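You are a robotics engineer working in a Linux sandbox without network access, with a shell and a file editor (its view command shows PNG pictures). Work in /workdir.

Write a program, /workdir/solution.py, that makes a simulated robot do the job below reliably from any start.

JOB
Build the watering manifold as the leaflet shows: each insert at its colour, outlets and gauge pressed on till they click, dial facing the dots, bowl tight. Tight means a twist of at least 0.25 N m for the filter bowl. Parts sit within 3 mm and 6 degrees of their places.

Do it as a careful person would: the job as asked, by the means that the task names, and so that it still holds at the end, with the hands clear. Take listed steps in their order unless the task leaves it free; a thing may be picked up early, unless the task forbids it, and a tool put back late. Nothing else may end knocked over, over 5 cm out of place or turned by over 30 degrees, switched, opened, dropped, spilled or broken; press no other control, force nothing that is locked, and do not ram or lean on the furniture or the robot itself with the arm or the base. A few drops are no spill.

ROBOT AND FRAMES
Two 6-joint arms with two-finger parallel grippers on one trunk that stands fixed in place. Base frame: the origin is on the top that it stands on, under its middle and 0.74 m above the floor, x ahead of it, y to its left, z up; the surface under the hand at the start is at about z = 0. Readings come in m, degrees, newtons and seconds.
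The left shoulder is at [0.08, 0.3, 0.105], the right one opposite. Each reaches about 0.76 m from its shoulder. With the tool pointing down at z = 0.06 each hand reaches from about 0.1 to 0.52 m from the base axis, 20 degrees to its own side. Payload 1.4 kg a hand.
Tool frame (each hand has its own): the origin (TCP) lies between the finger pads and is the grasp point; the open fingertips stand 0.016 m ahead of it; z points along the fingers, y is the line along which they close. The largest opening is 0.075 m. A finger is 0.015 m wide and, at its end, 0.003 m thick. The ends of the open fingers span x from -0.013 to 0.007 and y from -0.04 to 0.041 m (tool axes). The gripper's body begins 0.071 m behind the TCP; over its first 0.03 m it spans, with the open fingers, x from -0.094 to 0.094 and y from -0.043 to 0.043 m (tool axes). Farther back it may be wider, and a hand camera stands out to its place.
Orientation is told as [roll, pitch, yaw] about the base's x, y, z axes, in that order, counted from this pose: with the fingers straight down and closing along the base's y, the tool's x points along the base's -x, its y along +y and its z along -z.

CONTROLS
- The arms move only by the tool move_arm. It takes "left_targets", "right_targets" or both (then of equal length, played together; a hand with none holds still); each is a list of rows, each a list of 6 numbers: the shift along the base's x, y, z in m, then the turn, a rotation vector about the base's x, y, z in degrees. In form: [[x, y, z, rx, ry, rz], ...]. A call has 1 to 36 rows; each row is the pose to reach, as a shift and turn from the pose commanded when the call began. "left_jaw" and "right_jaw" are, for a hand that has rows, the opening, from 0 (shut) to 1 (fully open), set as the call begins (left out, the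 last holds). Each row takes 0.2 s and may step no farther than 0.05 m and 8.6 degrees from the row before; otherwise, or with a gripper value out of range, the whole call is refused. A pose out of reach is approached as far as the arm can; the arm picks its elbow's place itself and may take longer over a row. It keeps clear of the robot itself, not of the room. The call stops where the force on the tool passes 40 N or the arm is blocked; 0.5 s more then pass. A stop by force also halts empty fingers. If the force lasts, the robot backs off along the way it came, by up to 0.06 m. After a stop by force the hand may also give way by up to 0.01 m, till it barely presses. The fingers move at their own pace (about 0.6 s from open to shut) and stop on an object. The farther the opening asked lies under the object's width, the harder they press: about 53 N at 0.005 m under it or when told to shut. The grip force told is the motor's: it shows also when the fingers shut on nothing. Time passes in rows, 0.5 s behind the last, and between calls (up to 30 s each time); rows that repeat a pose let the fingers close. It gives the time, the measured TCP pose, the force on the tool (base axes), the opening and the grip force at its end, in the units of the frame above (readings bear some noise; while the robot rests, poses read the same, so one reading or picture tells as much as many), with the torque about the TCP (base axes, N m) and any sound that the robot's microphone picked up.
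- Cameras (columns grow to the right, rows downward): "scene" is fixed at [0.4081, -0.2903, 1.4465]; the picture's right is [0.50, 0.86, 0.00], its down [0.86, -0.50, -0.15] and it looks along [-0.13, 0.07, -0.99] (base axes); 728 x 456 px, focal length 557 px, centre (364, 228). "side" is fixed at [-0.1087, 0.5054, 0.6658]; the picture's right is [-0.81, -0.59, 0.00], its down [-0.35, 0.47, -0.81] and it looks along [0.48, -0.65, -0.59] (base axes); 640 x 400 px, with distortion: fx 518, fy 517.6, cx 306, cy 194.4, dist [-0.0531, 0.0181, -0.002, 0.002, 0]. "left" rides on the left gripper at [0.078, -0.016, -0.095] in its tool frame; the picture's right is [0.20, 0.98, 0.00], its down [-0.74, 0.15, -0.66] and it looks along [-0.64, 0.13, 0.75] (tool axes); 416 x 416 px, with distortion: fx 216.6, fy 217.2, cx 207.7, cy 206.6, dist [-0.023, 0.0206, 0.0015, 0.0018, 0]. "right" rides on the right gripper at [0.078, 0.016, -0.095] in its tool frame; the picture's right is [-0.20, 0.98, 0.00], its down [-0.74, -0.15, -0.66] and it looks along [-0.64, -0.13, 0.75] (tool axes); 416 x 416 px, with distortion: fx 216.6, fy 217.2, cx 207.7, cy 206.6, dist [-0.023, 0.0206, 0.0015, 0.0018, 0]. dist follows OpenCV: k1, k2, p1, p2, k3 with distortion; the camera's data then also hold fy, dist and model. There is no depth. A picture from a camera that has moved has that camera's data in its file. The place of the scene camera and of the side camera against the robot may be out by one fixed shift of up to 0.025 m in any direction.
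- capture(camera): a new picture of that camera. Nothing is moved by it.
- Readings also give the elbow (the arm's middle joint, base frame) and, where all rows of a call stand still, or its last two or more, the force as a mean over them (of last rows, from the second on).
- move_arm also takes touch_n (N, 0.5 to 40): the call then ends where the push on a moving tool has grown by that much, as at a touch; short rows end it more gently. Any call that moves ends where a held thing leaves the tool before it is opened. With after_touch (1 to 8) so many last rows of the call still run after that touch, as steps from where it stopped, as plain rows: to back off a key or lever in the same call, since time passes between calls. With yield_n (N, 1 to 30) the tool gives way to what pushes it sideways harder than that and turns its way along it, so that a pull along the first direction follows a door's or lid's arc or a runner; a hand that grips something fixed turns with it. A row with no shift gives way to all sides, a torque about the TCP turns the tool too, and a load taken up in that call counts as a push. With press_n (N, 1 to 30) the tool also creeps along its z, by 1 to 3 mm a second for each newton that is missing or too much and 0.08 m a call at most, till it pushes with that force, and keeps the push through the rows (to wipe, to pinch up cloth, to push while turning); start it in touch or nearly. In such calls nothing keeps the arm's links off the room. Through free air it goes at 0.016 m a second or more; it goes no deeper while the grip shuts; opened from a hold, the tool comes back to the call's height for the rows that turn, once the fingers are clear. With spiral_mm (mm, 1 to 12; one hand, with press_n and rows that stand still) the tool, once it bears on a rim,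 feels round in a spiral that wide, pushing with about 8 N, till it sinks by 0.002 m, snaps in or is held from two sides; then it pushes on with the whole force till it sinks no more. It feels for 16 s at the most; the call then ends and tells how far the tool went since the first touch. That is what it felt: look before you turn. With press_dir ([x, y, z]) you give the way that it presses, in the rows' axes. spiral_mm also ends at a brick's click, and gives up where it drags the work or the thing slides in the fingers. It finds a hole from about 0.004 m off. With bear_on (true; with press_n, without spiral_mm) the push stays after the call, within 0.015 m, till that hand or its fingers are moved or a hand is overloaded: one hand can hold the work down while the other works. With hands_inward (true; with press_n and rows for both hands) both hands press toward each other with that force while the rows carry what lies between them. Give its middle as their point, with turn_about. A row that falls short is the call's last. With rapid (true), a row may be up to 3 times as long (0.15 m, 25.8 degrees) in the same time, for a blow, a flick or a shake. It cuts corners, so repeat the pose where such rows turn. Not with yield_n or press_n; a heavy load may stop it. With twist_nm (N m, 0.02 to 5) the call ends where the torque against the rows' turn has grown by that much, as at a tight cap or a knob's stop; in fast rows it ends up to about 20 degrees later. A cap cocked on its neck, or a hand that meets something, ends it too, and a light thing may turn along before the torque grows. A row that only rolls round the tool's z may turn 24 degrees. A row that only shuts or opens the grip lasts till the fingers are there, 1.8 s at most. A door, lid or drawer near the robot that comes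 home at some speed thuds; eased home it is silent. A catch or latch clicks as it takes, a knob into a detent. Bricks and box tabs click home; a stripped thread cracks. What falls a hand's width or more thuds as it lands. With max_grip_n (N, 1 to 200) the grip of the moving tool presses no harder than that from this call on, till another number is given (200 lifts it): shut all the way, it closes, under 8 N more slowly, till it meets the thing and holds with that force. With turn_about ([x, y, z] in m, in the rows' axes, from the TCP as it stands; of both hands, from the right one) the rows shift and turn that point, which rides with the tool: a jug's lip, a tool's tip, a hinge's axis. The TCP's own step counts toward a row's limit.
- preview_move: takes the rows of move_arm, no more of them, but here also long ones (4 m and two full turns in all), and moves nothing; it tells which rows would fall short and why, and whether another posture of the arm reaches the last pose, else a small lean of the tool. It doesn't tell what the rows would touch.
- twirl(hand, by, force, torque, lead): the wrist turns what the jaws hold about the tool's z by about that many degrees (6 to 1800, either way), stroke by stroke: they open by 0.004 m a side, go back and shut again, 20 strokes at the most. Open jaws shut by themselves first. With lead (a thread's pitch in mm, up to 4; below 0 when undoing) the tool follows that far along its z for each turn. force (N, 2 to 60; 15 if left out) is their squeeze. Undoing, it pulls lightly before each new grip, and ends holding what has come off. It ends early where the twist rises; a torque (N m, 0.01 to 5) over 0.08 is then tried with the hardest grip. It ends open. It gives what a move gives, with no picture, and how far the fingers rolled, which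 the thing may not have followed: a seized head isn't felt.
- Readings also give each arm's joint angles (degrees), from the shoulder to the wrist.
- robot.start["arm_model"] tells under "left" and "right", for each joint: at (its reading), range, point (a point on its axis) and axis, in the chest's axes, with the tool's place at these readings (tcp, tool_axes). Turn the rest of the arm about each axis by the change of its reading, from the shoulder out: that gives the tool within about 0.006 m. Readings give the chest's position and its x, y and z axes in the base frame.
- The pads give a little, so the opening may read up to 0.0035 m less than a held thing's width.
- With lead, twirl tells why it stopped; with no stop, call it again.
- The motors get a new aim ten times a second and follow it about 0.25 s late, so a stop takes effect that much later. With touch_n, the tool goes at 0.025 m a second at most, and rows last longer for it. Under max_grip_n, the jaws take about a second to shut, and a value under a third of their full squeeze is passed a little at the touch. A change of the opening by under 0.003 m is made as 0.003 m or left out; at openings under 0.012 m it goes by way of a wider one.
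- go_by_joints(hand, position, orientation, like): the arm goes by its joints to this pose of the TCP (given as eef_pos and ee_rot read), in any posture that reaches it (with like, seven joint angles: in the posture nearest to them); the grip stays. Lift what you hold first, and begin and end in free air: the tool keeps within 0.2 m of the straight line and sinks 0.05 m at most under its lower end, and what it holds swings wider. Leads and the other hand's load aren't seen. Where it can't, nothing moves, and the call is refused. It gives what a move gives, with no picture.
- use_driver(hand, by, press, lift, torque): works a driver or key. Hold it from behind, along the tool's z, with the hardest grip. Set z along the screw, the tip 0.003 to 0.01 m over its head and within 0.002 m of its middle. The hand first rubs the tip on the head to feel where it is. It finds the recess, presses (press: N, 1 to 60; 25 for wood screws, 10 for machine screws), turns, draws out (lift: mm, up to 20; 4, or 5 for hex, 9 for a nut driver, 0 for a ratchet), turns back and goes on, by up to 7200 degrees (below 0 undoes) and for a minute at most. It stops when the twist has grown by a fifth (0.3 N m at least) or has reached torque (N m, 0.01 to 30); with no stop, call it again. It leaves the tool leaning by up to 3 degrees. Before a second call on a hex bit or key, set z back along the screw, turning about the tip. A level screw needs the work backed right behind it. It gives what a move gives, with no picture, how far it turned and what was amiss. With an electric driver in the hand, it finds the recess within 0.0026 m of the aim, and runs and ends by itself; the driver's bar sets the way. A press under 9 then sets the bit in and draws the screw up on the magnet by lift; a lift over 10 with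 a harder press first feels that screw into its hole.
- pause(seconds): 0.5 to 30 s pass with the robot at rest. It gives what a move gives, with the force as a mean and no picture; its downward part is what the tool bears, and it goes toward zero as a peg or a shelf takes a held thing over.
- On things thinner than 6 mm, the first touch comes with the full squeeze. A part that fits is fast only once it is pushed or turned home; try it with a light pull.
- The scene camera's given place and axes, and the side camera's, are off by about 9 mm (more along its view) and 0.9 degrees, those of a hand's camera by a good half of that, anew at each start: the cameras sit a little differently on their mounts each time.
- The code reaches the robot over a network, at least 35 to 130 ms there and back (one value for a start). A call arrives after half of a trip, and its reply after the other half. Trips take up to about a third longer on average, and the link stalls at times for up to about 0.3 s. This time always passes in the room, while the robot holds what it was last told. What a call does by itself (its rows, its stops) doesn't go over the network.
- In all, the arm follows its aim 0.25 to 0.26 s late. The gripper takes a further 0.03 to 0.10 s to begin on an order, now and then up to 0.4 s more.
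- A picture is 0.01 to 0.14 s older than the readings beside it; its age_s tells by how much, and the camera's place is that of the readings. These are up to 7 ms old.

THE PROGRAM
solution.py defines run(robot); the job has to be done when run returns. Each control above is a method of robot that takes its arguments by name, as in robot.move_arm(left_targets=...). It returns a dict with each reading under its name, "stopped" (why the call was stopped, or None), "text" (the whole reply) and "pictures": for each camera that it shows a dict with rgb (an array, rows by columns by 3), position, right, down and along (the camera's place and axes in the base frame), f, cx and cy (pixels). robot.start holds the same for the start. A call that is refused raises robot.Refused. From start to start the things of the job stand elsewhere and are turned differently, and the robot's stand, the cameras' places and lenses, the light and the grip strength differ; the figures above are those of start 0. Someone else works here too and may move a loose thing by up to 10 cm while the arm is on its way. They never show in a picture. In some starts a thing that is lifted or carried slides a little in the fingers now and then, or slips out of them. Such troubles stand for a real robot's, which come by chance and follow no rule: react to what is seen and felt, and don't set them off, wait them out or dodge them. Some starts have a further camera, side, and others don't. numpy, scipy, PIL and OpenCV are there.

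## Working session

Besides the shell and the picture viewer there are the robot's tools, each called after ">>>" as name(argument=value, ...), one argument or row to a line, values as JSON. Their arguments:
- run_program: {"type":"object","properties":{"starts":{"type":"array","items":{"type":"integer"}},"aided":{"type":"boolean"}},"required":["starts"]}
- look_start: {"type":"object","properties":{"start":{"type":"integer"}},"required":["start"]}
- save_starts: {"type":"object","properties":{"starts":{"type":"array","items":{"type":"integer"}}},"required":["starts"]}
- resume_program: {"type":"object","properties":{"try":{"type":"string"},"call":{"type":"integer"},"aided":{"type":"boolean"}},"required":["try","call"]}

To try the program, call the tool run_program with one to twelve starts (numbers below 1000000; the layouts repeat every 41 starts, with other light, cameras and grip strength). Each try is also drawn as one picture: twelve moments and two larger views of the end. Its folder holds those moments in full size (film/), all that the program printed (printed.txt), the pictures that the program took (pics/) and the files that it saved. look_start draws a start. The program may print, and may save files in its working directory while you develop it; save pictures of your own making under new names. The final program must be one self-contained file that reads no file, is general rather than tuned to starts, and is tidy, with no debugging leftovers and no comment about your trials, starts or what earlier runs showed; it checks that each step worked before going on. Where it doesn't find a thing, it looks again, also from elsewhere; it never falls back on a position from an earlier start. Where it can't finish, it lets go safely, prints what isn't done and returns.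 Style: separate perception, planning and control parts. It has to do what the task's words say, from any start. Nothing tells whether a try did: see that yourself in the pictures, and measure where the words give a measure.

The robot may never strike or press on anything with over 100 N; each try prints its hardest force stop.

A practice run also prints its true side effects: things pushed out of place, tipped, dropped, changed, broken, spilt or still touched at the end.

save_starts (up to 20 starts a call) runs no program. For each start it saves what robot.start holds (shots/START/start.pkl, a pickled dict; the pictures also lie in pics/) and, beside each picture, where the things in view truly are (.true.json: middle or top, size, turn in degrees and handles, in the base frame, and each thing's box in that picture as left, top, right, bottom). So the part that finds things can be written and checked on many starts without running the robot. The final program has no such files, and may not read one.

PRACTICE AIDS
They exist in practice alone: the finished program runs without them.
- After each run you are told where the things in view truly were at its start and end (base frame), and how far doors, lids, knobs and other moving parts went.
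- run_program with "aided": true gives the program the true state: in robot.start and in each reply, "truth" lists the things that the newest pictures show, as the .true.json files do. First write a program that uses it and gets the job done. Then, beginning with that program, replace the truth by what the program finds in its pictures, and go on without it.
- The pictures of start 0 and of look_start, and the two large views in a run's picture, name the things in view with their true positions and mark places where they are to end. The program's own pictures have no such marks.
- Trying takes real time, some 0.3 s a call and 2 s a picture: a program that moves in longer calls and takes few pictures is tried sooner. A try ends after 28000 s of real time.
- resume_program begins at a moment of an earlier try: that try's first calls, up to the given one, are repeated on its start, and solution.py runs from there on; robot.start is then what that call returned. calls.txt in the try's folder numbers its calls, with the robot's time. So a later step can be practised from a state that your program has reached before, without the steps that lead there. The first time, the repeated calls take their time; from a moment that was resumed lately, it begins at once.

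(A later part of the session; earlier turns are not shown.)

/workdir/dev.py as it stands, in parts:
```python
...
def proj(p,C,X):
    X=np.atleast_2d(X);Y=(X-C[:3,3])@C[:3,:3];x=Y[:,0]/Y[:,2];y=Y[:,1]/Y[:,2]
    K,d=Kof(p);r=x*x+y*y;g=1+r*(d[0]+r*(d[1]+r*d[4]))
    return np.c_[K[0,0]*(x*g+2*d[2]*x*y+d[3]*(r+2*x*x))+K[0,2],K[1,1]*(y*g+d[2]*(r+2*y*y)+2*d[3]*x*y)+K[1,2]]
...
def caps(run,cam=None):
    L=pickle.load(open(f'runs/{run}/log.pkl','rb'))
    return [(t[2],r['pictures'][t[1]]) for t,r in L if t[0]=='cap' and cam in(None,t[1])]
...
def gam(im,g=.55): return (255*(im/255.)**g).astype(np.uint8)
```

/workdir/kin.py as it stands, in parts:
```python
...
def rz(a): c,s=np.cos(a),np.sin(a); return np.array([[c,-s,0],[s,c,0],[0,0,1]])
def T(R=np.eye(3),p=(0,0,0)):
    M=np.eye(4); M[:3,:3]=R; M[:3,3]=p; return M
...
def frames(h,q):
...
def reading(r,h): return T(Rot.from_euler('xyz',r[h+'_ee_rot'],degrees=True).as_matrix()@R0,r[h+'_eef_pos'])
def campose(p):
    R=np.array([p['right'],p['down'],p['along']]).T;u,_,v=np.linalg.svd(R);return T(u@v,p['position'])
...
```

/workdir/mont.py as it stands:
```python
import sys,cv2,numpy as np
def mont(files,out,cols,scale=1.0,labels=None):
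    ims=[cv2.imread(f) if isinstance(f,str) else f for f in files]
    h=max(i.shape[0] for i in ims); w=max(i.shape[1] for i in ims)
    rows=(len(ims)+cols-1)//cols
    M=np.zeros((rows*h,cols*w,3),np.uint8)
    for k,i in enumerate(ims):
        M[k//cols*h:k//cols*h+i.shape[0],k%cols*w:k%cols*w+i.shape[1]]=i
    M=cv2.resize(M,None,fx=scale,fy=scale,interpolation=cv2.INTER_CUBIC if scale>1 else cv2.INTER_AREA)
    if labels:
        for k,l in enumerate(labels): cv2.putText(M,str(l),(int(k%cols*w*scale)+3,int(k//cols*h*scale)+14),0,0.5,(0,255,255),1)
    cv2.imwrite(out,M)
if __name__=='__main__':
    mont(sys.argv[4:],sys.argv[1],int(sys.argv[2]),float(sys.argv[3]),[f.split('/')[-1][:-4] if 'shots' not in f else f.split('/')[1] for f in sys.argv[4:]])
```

View /workdir/v/a.png

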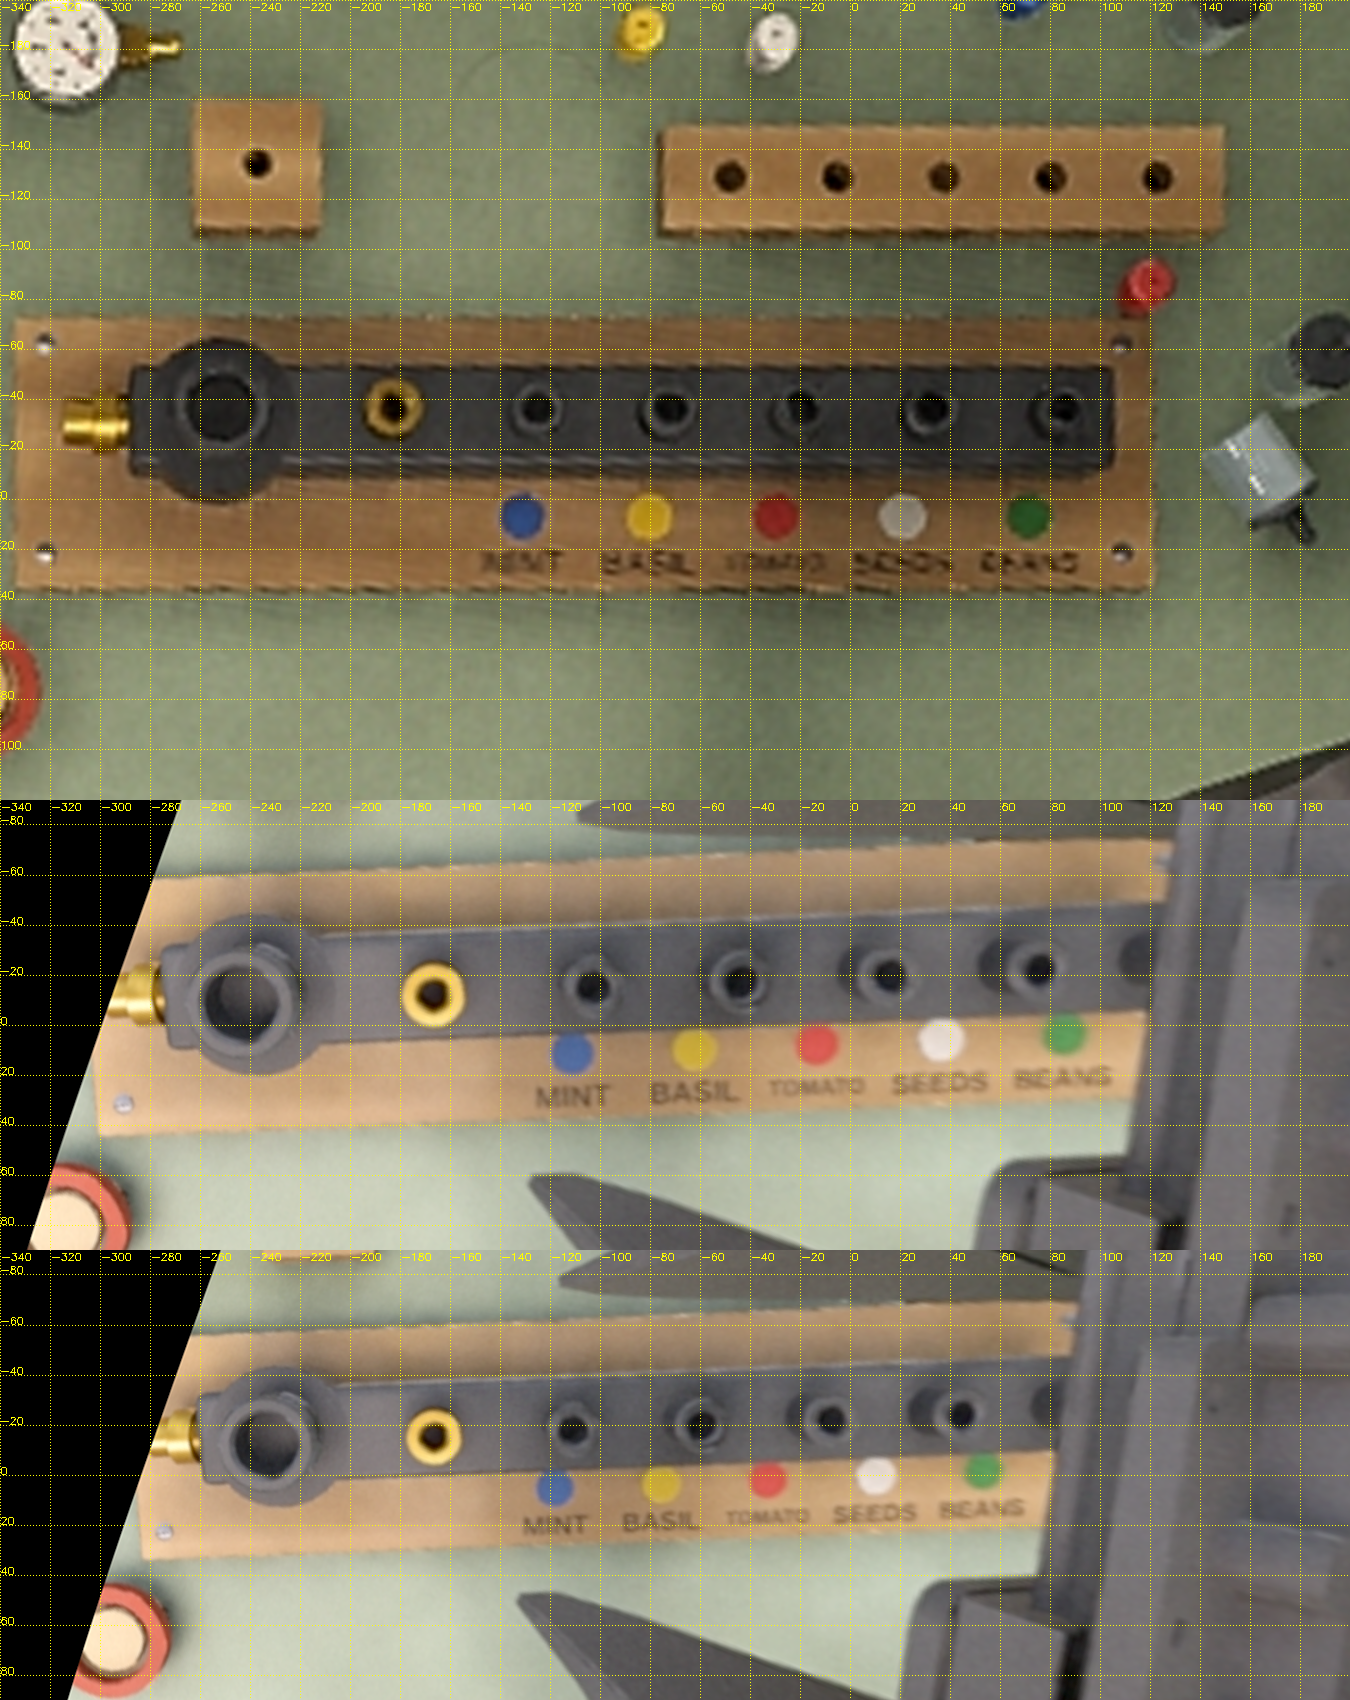

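```bash
cd /workdir; cat > ba.py <<'E'
from dev import *
from scipy.optimize import least_squares
import scipy.sparse as sp, scipy.sparse.linalg as spl
G0=dict(yd=-35,zb=12,rd=9,zp=52,rp=5.5,ro=10,xg=-155,zg=52,rg=5.5,rgo=11,xh=-222,zh=62,rh=14,x0=-300,x1=150,y0=-65,y1=43,wm=18,zm=42,rhb=31,zhb=46)
def circ(c,r,n):
    a=(np.arange(n)+.5)*2*np.pi/n;d=np.c_[np.cos(a),np.sin(a),0*a];return np.array(c)+r*d,d
def line(a,b,nrm,n):
    t=(np.arange(n)+.5)/n;return np.array(a)+t[:,None]*(np.array(b)-a),np.tile(nrm,(n,1)).astype(float)
def model(g):
    F=[]
    for k in range(5):
        F.append(('dot%d'%k,*circ([50*(k-2),g['yd'],g['zb']],g['rd'],24)))
        F.append(('hole',*circ([50*(k-2),0,g['zp']],g['rp'],20)))
    F.append(('ghole',*circ([g['xg'],0,g['zg']],g['rg'],20)))
    F.append(('gout',*circ([g['xg'],0,g['zg']],g['rgo'],24)))
    F.append(('hhole',*circ([g['xh'],0,g['zh']],g['rh'],32)))
    z=g['zb']
    F.append(('edge',*line([g['x0'],g['y0'],z],[g['x1'],g['y0'],z],[0,-1,0],50)))
    F.append(('edge',*line([g['x0'],g['y1'],z],[g['x1'],g['y1'],z],[0,1,0],50)))
    F.append(('edge',*line([g['x0'],g['y0'],z],[g['x0'],g['y1'],z],[-1,0,0],14)))
    F.append(('edge',*line([g['x1'],g['y0'],z],[g['x1'],g['y1'],z],[1,0,0],14)))
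    for s in(-1,1):
        F.append(('foot',*line([-185,s*g['wm'],z],[115,s*g['wm'],z],[0,s,0],40)))
    F.append(('foot',*circ([g['xh'],0,z],g['rhb'],30)))
    F.append(('htop',*circ([g['xh'],0,g['zhb']],g['rhb'],30)))
    nm=np.concatenate([[f[0]]*len(f[1]) for f in F]);return nm,np.vstack([f[1] for f in F])/1000,np.vstack([f[2] for f in F])
def samp(im,uv):
    uv=uv.astype(np.float32);return cv2.remap(im,uv[...,0],uv[...,1],cv2.INTER_LINEAR,borderMode=cv2.BORDER_REPLICATE)
def gripmask(ps):
    A=np.array([p['rgb'].mean(2) for p in ps]);m=(np.percentile(A,75,axis=0)<85)
    m[:150]=0
    m=cv2.morphologyEx(m.astype(np.uint8),cv2.MORPH_CLOSE,np.ones((25,25),np.uint8));m[300:]=1
    m[240:,300:]=1
    return cv2.dilate(m,np.ones((9,9),np.uint8))
DOT=np.array([[50,90,170],[215,175,40],[200,50,50],[215,205,195],[60,135,60]],float);WOOD=np.array([190,135,85.]);TAB=np.array([140,160,120.]);DARK=np.array([60,60,62.])
def measure(p,C,g,mask,L):
    nm,X,N=model(g);c=C[:3,3];V=c-X;V/=np.linalg.norm(V,axis=1)[:,None]
    face=(N*V).sum(1);okk=((X-c)@C[:3,2]>.04)
    okk&=np.where(nm=='edge',face<0.02,True)&np.where(nm=='foot',face>.1,True)&np.where((nm=='gout')|(nm=='htop'),face<0,True)
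    okk&=~((nm=='foot')|(nm=='htop'))|(abs(X[:,1])>.0178)&((abs(X[:,1])>.024)|(X[:,0]>-.186))|(abs(abs(X[:,1])-g['wm']/1000)<1e-6)
    okk&=(nm!='hhole')|(face>0)
    # hidden behind the body
    for z in(.02,.03,.042,.05):
        Y=X+V*((z-X[:,2])/V[:,2])[:,None]
        okk&=~((X[:,2]<z)&(((abs(Y[:,1])<(.020 if z<.045 else .012))&(Y[:,0]>-.29)&(Y[:,0]<.125)&(nm!='foot'))|((np.hypot(Y[:,0]-g['xh']/1000,Y[:,1])<.033)&(nm!='foot')&(nm!='htop'))))
    u=proj(p,C,X);t=proj(p,C,X+np.cross([0,0,1],N)*1e-4)-u;n=np.c_[t[:,1],-t[:,0]];n/=np.linalg.norm(n,axis=1)[:,None]+1e-12
    o=proj(p,C,X+N*1e-4)-u;n*=np.sign((n*o).sum(1))[:,None];sc=(n*o).sum(1)*10
    okk&=(u>4).all(1)&(u<411).all(1)&(sc>.45)
    ui=np.clip(u,0,415).astype(int);okk&=mask[ui[:,1],ui[:,0]]==0
    W=np.zeros((len(X),3))
    for k in range(5):W[nm=='dot%d'%k]=WOOD-DOT[k]
    W[(nm=='hole')|(nm=='hhole')]=1;W[nm=='ghole']=(1,1,0);W[nm=='gout']=(-1,-.8,.5);W[nm=='edge']=(-1,1,.3);W[(nm=='foot')|(nm=='htop')]=(1,.5,0)
    W/=np.linalg.norm(W,axis=1)[:,None]
    I=np.where(okk)[0]
    if len(I)==0:return I,u[I],n[I],np.zeros(0)
    s=np.arange(-L-1,L+1.01,.5);P=(samp(p['im'],u[I,None]+s[None,:,None]*n[I,None])*W[I,None]).sum(2)
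    Gd=P[:,4:]-P[:,:-4];s=s[2:-2];k=np.argmax(Gd[:,1:-1]*np.exp(-.5*(s[1:-1]/L)**2),1)+1;r=np.arange(len(I))
    a,b,cc=Gd[r,k-1],Gd[r,k],Gd[r,k+1];d=s[k]+.5*np.clip(.5*(a-cc)/np.minimum(a-2*b+cc,-1e-6),-1,1)
    good=b>12
    return I[good],(u[I]+d[:,None]*n[I])[good],n[I][good],np.minimum(b[good]/40,1)
def upd(C,d): return C@T(Rot.from_rotvec(d[3:]).as_matrix(),d[:3])
def jac(p,C,X,n):
    u=proj(p,C,X);return np.stack([((proj(p,upd(C,e*1e-5),X)-u)*n).sum(1)/1e-5 for e in np.eye(6)],1),u
def coarse(p,C,g,mask):
    nm,X,N=model(g);im=cv2.GaussianBlur(p['im'],(0,0),1.5)
    pts=np.array([[50*(k-2),g['yd'],g['zb']] for k in range(5)]+[[50*k-125,g['yd'],g['zb']] for k in range(-3,6)]+[[50*(k-2),0,g['zp']] for k in range(5)]+[[25*k,0,g['zm']] for k in range(-9,5)]+[[50*k,-78,0] for k in range(-5,3)]+[[50*k,-58,12] for k in range(-5,3)])/1000
    col=np.vstack([DOT,[WOOD]*9,[[15,15,15]]*5,[DARK]*14,[TAB]*8,[WOOD]*8]);w=np.r_[[4]*5,[1]*9,[2]*5,[.5]*14,[.5]*16]
    f=lambda c:np.log(c+15)-.7*np.log(c+15).mean(-1,keepdims=True)
    rng=np.random.default_rng(0);best=(1e9,C)
    for sg in(1,.5,.3,.15):
        C1=best[1]
        for i in range(250):
            D=upd(C1,rng.normal(size=6)*sg*[.005,.005,.006,.04,.04,.03]);u=proj(p,D,pts)
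            ui=np.clip(u,0,415).astype(int);v=(u>0).all(1)&(u<415).all(1)&(mask[ui[:,1],ui[:,0]]==0)&((pts-D[:3,3])@D[:3,2]>.04)
            e=np.minimum(np.linalg.norm(f(im[ui[:,1],ui[:,0]])-f(col),axis=1),.6);e=np.where(v,e,.35)@w
            if e<best[0]:best=(e,D)
    return best[1]
def fitpose(p,C,g,mask,Ls=(8,6,4,3,2,2)):
    nm,X,N=model(g)
    for L in Ls:
        I,m,n,w=measure(p,C,g,mask,L)
        for it in range(3):
            J,u=jac(p,C,X[I],n);r=((m-u)*n).sum(1);ww=w/(1+(r/(L/5))**2)
            H=J.T@(J*ww[:,None])+np.diag([1e4]*3+[300]*3);C=upd(C,np.linalg.solve(H,J.T@(ww*r)))
    return C,r,H
def draw(p,C,g,mask,sc=2):
    im=cv2.resize(gam(p['rgb'][...,::-1],.7),None,fx=sc,fy=sc,interpolation=cv2.INTER_CUBIC);nm,X,N=model(g);I,m,n,w=measure(p,C,g,mask,3)
    for q in proj(p,C,X[I]):cv2.circle(im,tuple(np.round((q+.5)*sc-.5).astype(int)),1,(255,0,255),-1)
    return im
if __name__=='__main__':
    B=T(rz(-np.pi/2),(.345,-.37,0));Bi=np.linalg.inv(B);g=dict(G0);V=[]
    for run in('006_start42','006_start1','006_start83'):
        c=caps(run,'right');mask=gripmask([p for s,p in c[:36]])
        for s,p in c[:73]:
            p['im']=p['rgb'].astype(np.float32);V.append(dict(run=run,s=s,p=p,mask=mask,C=Bi@campose(p)))
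    # find the board in the base frame from the first views
    best=[]
    for v in V[36:37]:
        for dx in(-.02,0,.02):
          for dy in(-.02,0,.02):
            C=coarse(v['p'],T(p=(dx,dy,0))@v['C'],g,v['mask']);C,r,H=fitpose(v['p'],C,g,v['mask']);best.append(((abs(r)<.7).sum(),campose(v['p'])@np.linalg.inv(C)))
    B1=max(best,key=lambda b:b[0])[1];print(B1,[b[0] for b in best])
    pickle.dump((V,B1),open('ba0.pkl','wb'))
E
python3 ba.py
```

```text
[[ 0.0531  0.9968 -0.0591  0.3488]
 [-0.9985  0.054   0.0132 -0.3793]
 [ 0.0163  0.0583  0.9982 -0.0055]
 [ 0.      0.      0.      1.    ]] [np.int64(192), np.int64(193), np.int64(194), np.int64(192), np.int64(193), np.int64(194), np.int64(86), np.int64(86), np.int64(87)]
```

```bash
cd /workdir; cat > ba2.py <<'E'
from ba import *
V,B1=pickle.load(open('ba0.pkl','rb'));g=dict(G0)
B=T(rz(-np.pi/2),(.345,-.38,0));Bi=np.linalg.inv(B)
for i,v in enumerate(V):
    if i%73>36: v['C'],r,H=fitpose(v['p'],V[i-1]['C'],g,v['mask']);v['n']=(abs(r)<.7).sum();v['f']=v['n']/len(r);continue
    res=[]
    for C0 in (Bi@campose(v['p']),np.linalg.inv(B1)@campose(v['p'])):
        C=coarse(v['p'],C0,g,v['mask'])
        try: C,r,H=fitpose(v['p'],C,g,v['mask'])
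        except Exception: continue
        res.append(((abs(r)<.7).sum(),len(r),C))
    n,m,v['C']=max(res,key=lambda a:a[0]);v['n']=n;v['f']=n/m
print(np.round([v['f'] for v in V],2))
pickle.dump(V,open('ba1.pkl','wb'))
mont([draw(v['p'],v['C'],g,v['mask'],1.5) for v in V[:6]],'v/a.png',3)
E
time python3 ba2.py
```

```text
[0.62 0.76 0.68 0.79 0.71 0.56 0.76 0.54 0.53 0.71 0.59 0.6  0.64 0.72 0.71 0.64 0.59 0.58 0.76 0.54 0.74 0.62 0.72 0.71 0.73 0.61 0.66 0.59 0.74 0.68 0.83 0.6  0.73
 0.6  0.7  0.74 0.67 0.67 0.69 0.69 0.69 0.7  0.67 0.71 0.67 0.62 0.59 0.64 0.63 0.62 0.62 0.65 0.62 0.63 0.64 0.64 0.66 0.64 0.65 0.6  0.62 0.61 0.62 0.65 0.69 0.64
 0.64 0.62 0.65 0.65 0.68 0.69 0.66 0.71 0.73 0.64 0.77 0.69 0.63 0.81 0.59 0.61 0.72 0.72 0.61 0.63 0.72 0.72 0.74 0.6  0.64 0.8  0.62 0.81 0.64 0.68 0.7  0.68 0.64
 0.53 0.62 0.73 0.66 0.83 0.61 0.76 0.62 0.71 0.78 0.68 0.68 0.69 0.68 0.68 0.68 0.68 0.69 0.68 0.67 0.64 0.66 0.65 0.65 0.65 0.66 0.65 0.68 0.67 0.69 0.69 0.69 0.67
 0.67 0.66 0.67 0.68 0.67 0.68 0.71 0.68 0.7  0.66 0.68 0.68 0.66 0.67 0.61 0.8  0.65 0.76 0.69 0.61 0.78 0.59 0.56 0.73 0.66 0.6  0.63 0.71 0.74 0.56 0.64 0.57 0.74
 0.57 0.78 0.64 0.73 0.66 0.74 0.63 0.66 0.6  0.74 0.71 0.77 0.68 0.72 0.59 0.67 0.78 0.67 0.64 0.66 0.66 0.68 0.68 0.67 0.66 0.65 0.64 0.67 0.67 0.66 0.63 0.66 0.64
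 0.65 0.67 0.67 0.66 0.63 0.63 0.64 0.64 0.66 0.64 0.66 0.65 0.65 0.66 0.64 0.65 0.64 0.67 0.62 0.64 0.64]
real	0m31.570s
user	0m28.831s
sys	0m1.249s
```

View /workdir/v/a.png

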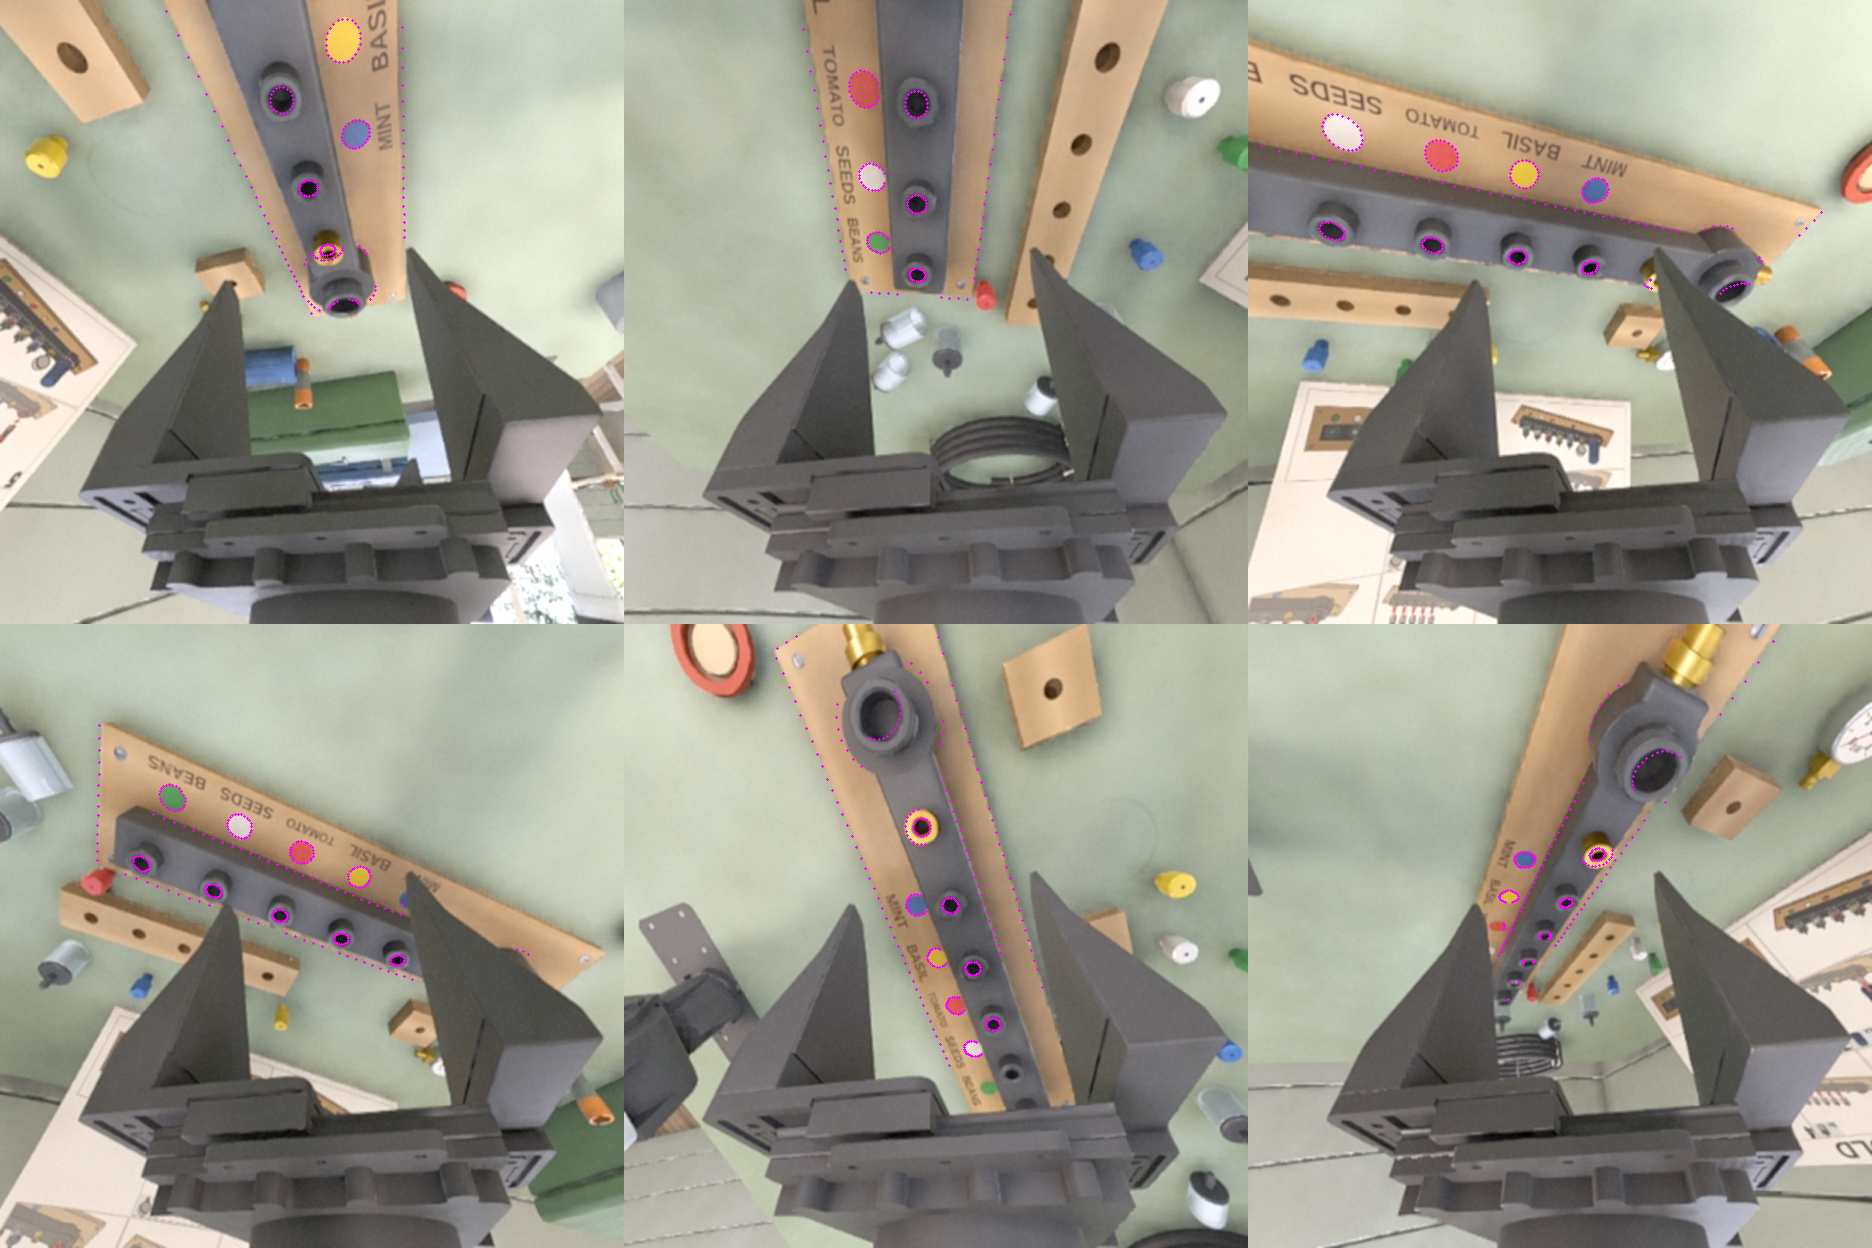

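```bash
cd /workdir; cat > ba3.py <<'E'
from ba import *
V=pickle.load(open('ba1.pkl','rb'));g=dict(G0)
keys=[k for k in g if k not in('zb','ro','zm')]
S=[v for i,v in enumerate(V) if i%73<37]
for L in(6,6,5,4,4,3,3,2,2,2,2):
    nm,X,N=model(g);dX=[(model({**g,k:g[k]+.01})[1]-X)/.01 for k in keys]
    A=np.eye(len(keys)+1)*.01;b=np.zeros(len(keys)+1);rs=[];st=[];nn=[]
    for v in S:
        p=v['p'];C=v['C'];I,m,n,w=measure(p,C,g,v['mask'],L);J,u=jac(p,C,X[I],n);r=((m-u)*n).sum(1);w=w/(1+(r/(L/4))**2)
        Gm=np.stack([((proj(p,C,X[I]+d[I]*.01)-u)*n).sum(1)/.01 for d in dX]+[((u-[p['cx'],p['cy']])*n).sum(1)*0],1)
        H=np.linalg.inv(J.T@(J*w[:,None])+np.eye(6));JG=J.T@(Gm*w[:,None]);Jr=J.T@(w*r)
        A+=Gm.T@(Gm*w[:,None])-JG.T@H@JG;b+=Gm.T@(w*r)-JG.T@H@Jr;st.append((H,JG,Jr));rs.append(r);nn.append(nm[I])
    d=np.linalg.solve(A,b)
    for v,(H,JG,Jr) in zip(S,st):v['C']=upd(v['C'],H@(Jr-JG@d))
    for k,e in zip(keys,d):g[k]+=e
    r=np.concatenate(rs);nn=np.concatenate(nn)
print({k:round(float(x),2) for k,x in g.items()})
print({k:(int((nn==k).sum()),round(float(np.median(r[nn==k])),2),round(float(np.median(abs(r[nn==k]))),2)) for k in np.unique(nn).tolist()})
for v in V:
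    v['C'],r,v['H']=fitpose(v['p'],v['C'],g,v['mask'],(4,3,2,2));v['f']=(abs(r)<.7).mean()
print(np.round(np.percentile([v['f'] for v in V],[0,5,50]),2))
pickle.dump((V,g),open('ba2.pkl','wb'))
mont([draw(v['p'],v['C'],g,v['mask'],2.2)[:620] for v in [V[8],V[17],V[73+15],V[73+4]]],'v/a.png',2)
E
time python3 ba3.py
```

```text
{'yd': -33.85, 'zb': 12.0, 'rd': 8.93, 'zp': 54.47, 'rp': 5.77, 'ro': 10.0, 'xg': -155.13, 'zg': 56.65, 'rg': 5.24, 'rgo': 10.79, 'xh': -220.35, 'zh': 59.23, 'rh': 13.3, 'x0': -299.69, 'x1': 148.82, 'y0': -61.71, 'y1': 44.62, 'wm': 18.56, 'zm': 42.0, 'rhb': 29.63, 'zhb': 41.71}
{'dot0': (1985, -0.01, 0.11), 'dot1': (2329, -0.04, 0.13), 'dot2': (2347, 0.01, 0.15), 'dot3': (1697, 0.04, 0.14), 'dot4': (1225, -0.04, 0.14), 'edge': (4003, -0.01, 0.2), 'foot': (2786, -0.02, 0.15), 'ghole': (1324, -0.06, 0.3), 'gout': (843, 0.06, 0.28), 'hhole': (808, -0.01, 0.18), 'hole': (7266, -0.04, 0.24), 'htop': (306, 0.02, 0.33)}
[0.53 0.9  0.96]
real	0m8.200s
user	0m7.180s
sys	0m1.051s
```

View /workdir/v/a.png

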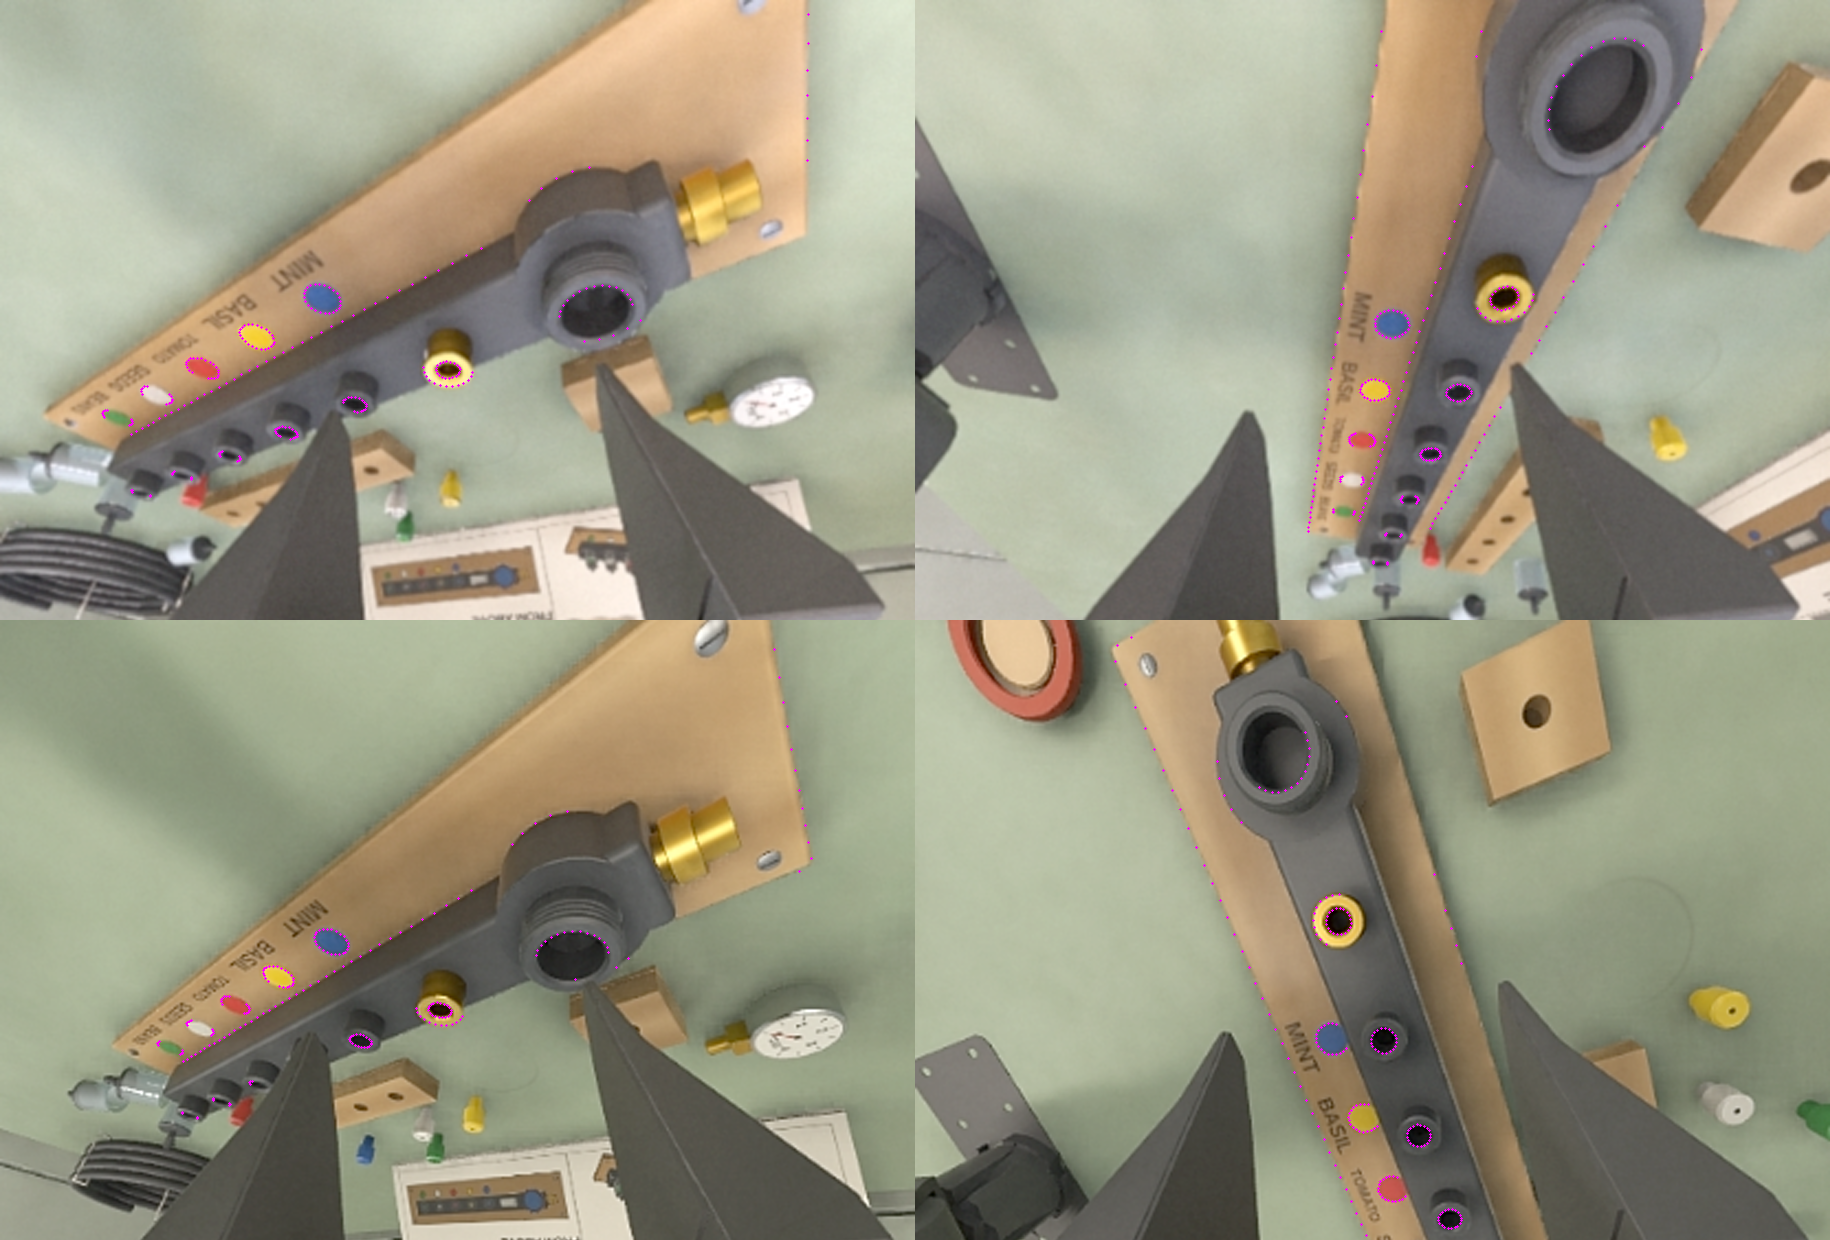

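```bash
cd /workdir; cat > km.py <<'E'
from ba import *
V,g=pickle.load(open('ba2.pkl','rb'))
def ex(d): return T(Rot.from_rotvec(d[3:]).as_matrix(),d[:3])
def lg(M): return np.r_[M[:3,3],Rot.from_matrix(M[:3,:3]).as_rotvec()]
AX=[2,1,1,1,0,2]
def grav(h,q):
    F=frames(h,q);ms=[(1,(0,0,.132),1.3),(2,(-.055,0,.12),1.0),(3,(0,0,.05),.45),(4,(0,0,.0),.35),(5,(0,0,.06),.6)]
    t=np.zeros(6)
    for k,c,m in ms:
        c=tf(F[k],c)
        for j in range(k+1): t[j]+=F[j][:3,AX[j]]@np.cross(c-F[j][:3,3],[0,0,-9.81*m])
    return t
out={}
for run in('006_start42','006_start1','006_start83'):
    S=[v for v in V if v['run']==run];prev=None
    for v in S:
        M=reading(v['s'],'right');v['q']=ik('right',M);v['tau']=grav('right',v['q']);v['E']=np.linalg.inv(M)@campose(v['p'])
    E0=S[0]['E']
    print('nominal camera spread',np.std([lg(np.linalg.inv(E0)@v['E']) for v in S],0)*1000)
    for v in S: v['q']=ik('right',campose(v['p'])@np.linalg.inv(E0))
    for i,v in enumerate(S): v['dir']=np.tanh((v['q']-S[i-1]['q'])/.01) if i else np.zeros(6)
    A=[v for v in S[1:37] if v['f']>.85]
    def pred(x,v,mode):
        dq=x[10:16].copy()
        if mode>0: dq[1:5]+=x[16:20]*v['tau'][1:5]
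        if mode>1: dq+=x[20:26]*v['dir']
        if mode>2: dq[1:6]+=x[26:31]*np.tanh(v['tau'][1:6]/.05)
        return np.linalg.inv(T(rz(x[3]-np.pi/2),x[:3]+[.345,-.38,0]))@fk('right',v['q']+dq)@E0@ex(x[4:10])
    def errs(x,mode,A): 
        return np.array([np.r_[tf(v['C'],(0,0,.12))-tf(P,(0,0,.12)),Rot.from_matrix(v['C'][:3,:3]@P[:3,:3].T).as_rotvec()] for v in A for P in[pred(x,v,mode)]])
    for mode in range(4):
        f=lambda x:np.r_[(errs(x,mode,A)*[1000,1000,1000,300,300,300]).ravel(),x[4:7]/.01,x[7:10]/.02,x[10:]/.1,x[2]/.003]
        x=least_squares(f,np.zeros(31),loss='soft_l1',f_scale=2).x;e=errs(x,mode,A)
        print(run,mode,'rms mm',e[:,:3].std(0)*1000,'deg',np.degrees(e[:,3:].std(0)))
    print(' board',x[:3]*1000,np.degrees(x[3]),'he',x[4:7]*1000,np.degrees(x[7:10]));print(' off',np.degrees(x[10:16]),'k',np.degrees(x[16:20]),'dir',np.degrees(x[20:26]),'gs',np.degrees(x[26:]))
    e=errs(x,0,S[36:]);print(' small moves',e[:,:3].std(0)*1000,np.degrees(e[:,3:].std(0)))
    out[run]=x
print(np.array([v['tau'] for v in A]).mean(0),np.array([v['tau'] for v in A]).std(0))
E
time python3 km.py
```

```text
nominal camera spread [0.2813 0.3506 0.4108 0.8446 0.6004 0.7191]
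006_start42 0 rms mm [0.6556 0.7743 0.6608] deg [0.2721 0.3286 0.1559]
006_start42 1 rms mm [0.6522 0.5937 0.6166] deg [0.2525 0.3284 0.1562]
006_start42 2 rms mm [0.3688 0.5685 0.6315] deg [0.2421 0.3239 0.0661]
006_start42 3 rms mm [0.3581 0.5258 0.6333] deg [0.2458 0.3239 0.0667]
 board [-15.6964   5.5108   1.7956] -0.18808558378687898 he [-2.1636  2.6402 -5.018 ] [-0.2532 -0.1198  0.1195]
 off [ 0.     -0.333   0.1806  2.5412 -0.2489  2.8362] k [ 0.0629  0.0402  0.5363 -0.6162] dir [-0.1457 -0.019  -0.0095 -0.0481 -0.0624 -0.041 ] gs [-0.333   0.1806  0.0632  0.0981  0.    ]
 small moves [0.5849 0.2416 0.2041] [0.0686 0.0257 0.0944]
nominal camera spread [0.3519 0.3954 0.3804 0.56   0.5563 0.6485]
006_start1 0 rms mm [0.6458 0.6024 0.5743] deg [0.263  0.2712 0.1635]
006_start1 1 rms mm [0.638  0.4024 0.5244] deg [0.226  0.266  0.1609]
006_start1 2 rms mm [0.3266 0.3719 0.4672] deg [0.2109 0.2526 0.0641]
006_start1 3 rms mm [0.3201 0.3502 0.4642] deg [0.2124 0.2532 0.0641]
 board [-15.2998   6.9372   0.4952] -0.13521304537076495 he [0.7724 1.5461 1.0016] [-0.2674  0.6735  0.6947]
 off [ 0.     -0.2503  0.3152  2.3907 -0.3203  2.4333] k [ 0.0349  0.0136  0.7277 -0.2771] dir [-0.162  -0.0545 -0.0279 -0.0504 -0.0836 -0.0851] gs [-0.2503  0.3152  0.0369  0.0498  0.    ]
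 small moves [0.56   0.2713 0.1715] [0.0646 0.0157 0.0952]
nominal camera spread [0.4503 0.3088 0.2259 0.7395 0.6784 0.6597]
006_start83 0 rms mm [0.6617 0.6512 0.5527] deg [0.2229 0.2815 0.1749]
006_start83 1 rms mm [0.664  0.4265 0.4561] deg [0.1933 0.2828 0.1722]
006_start83 2 rms mm [0.3209 0.3782 0.4633] deg [0.1842 0.2717 0.0686]
006_start83 3 rms mm [0.3016 0.3404 0.4651] deg [0.1864 0.2717 0.0687]
 board [-15.3029   6.3113   1.4868] -0.12438879823201643 he [-1.9862  0.986   1.7368] [-0.0385 -0.07    0.1501]
 off [ 0.     -0.2858  0.495   2.4715 -0.2608  2.5428] k [ 0.0273 -0.0687  0.7214 -0.5306] dir [-0.1692  0.012  -0.002  -0.0458 -0.0684 -0.07  ] gs [-0.2858  0.495   0.0473  0.0933  0.    ]
 small moves [0.5415 0.2907 0.2222] [0.0666 0.025  0.0908]
[ 0.      4.9045  4.7517  0.03   -0.0259  0.    ] [0.     1.0989 0.1478 0.1467 0.0964 0.    ]
real	0m21.928s
user	0m20.998s
sys	0m0.362s
```

```bash
cd /workdir; python3 -c "import matplotlib" ; cat >> km.py <<'E'
def plot(ims,xs,ys,t):
    im=np.full((200,300,3),255,np.uint8);x0,x1=min(map(np.min,xs)),max(map(np.max,xs))+1e-9
    for x,y,c in zip(xs,ys,[(255,0,0),(0,150,0),(0,0,255)]):
        for a,b in zip(x,y): cv2.circle(im,(int(10+280*(a-x0)/(x1-x0)),int(100-90*(b-np.median(y)))),2,c,-1)
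    cv2.putText(im,t+' %.1f..%.1f'%(x0,x1),(3,12),0,.4,(0,0,0));cv2.rectangle(im,(0,0),(299,199),(0,0,0));ims.append(im)
D=[]
for run,x in out.items():
    A=[v for v in V if v['run']==run];E0=A[0]['E'];A=[v for v in A[1:37] if v['f']>.85]
    D.append((np.degrees([v['q'] for v in A]),np.degrees([ik('right',T(rz(x[3]-np.pi/2),x[:3]+[.345,-.38,0])@v['C']@np.linalg.inv(E0@ex(x[4:10])))-v['q'] for v in A]),np.array([v['tau'] for v in A])))
ims=[]
for j in range(6): plot(ims,[d[0][:,j] for d in D],[d[1][:,j] for d in D],'dq%d vs q'%(j+1))
for j in range(6): plot(ims,[d[2][:,j] for d in D],[d[1][:,j] for d in D],'dq%d vs tau'%(j+1))
for j in range(6): plot(ims,[d[0][:,5] for d in D],[d[1][:,j] for d in D],'dq%d vs q6'%(j+1))
mont(ims,'v/a.png',6)
E
python3 km.py >/dev/null
```

```text
Traceback (most recent call last):
  File "<string>", line 1, in <module>
    import matplotlib
ModuleNotFoundError: No module named 'matplotlib'
```

View /workdir/v/a.png

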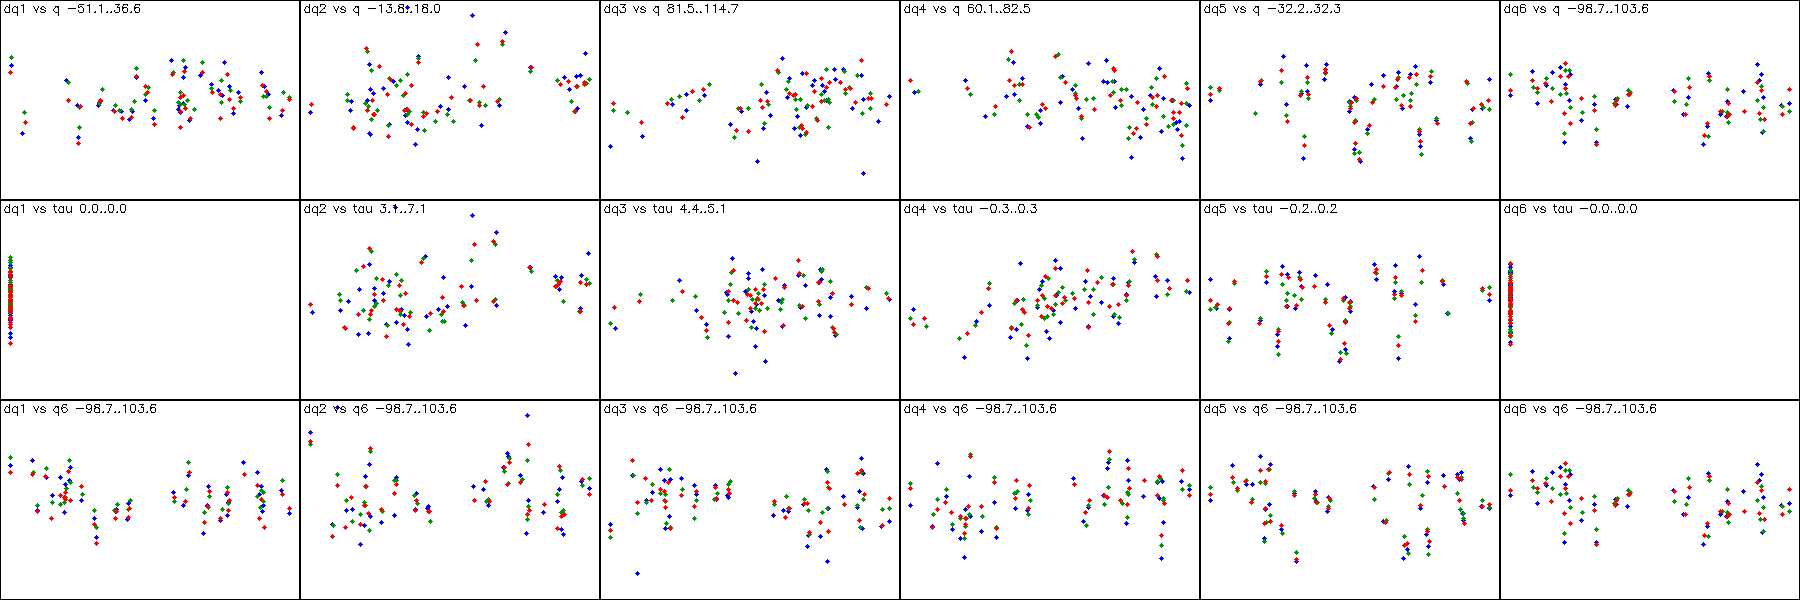

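```bash
cd /workdir
python3 - <<'E'
from dev import *
c=caps('006_start42','right');ims=[]
for k in(73,75,76):
    s,p=c[k];im=cv2.resize(gam(p['rgb'][140:400,30:416,::-1],.5),None,fx=2.5,fy=2.5,interpolation=cv2.INTER_CUBIC);ims.append(im)
c=caps('006_start1','left');s,p=c[1];ims.append(cv2.resize(gam(p['rgb'][140:400,0:386,::-1],.5),None,fx=2.5,fy=2.5,interpolation=cv2.INTER_CUBIC))
for i,im in enumerate(ims):
    x0=30 if i<3 else 0
    for v in range(40,416,20): u=int((v-x0+.5)*2.5);cv2.line(im,(u,0),(u,8),(0,0,255));cv2.putText(im,str(v),(u-10,20),0,.35,(0,0,255))
    for v in range(160,400,20): u=int((v-140+.5)*2.5);cv2.line(im,(0,u),(8,u),(0,0,255));cv2.putText(im,str(v),(10,u+4),0,.35,(0,0,255))
mont(ims,'v/a.png',2)
E
```

```text
(no output)
```

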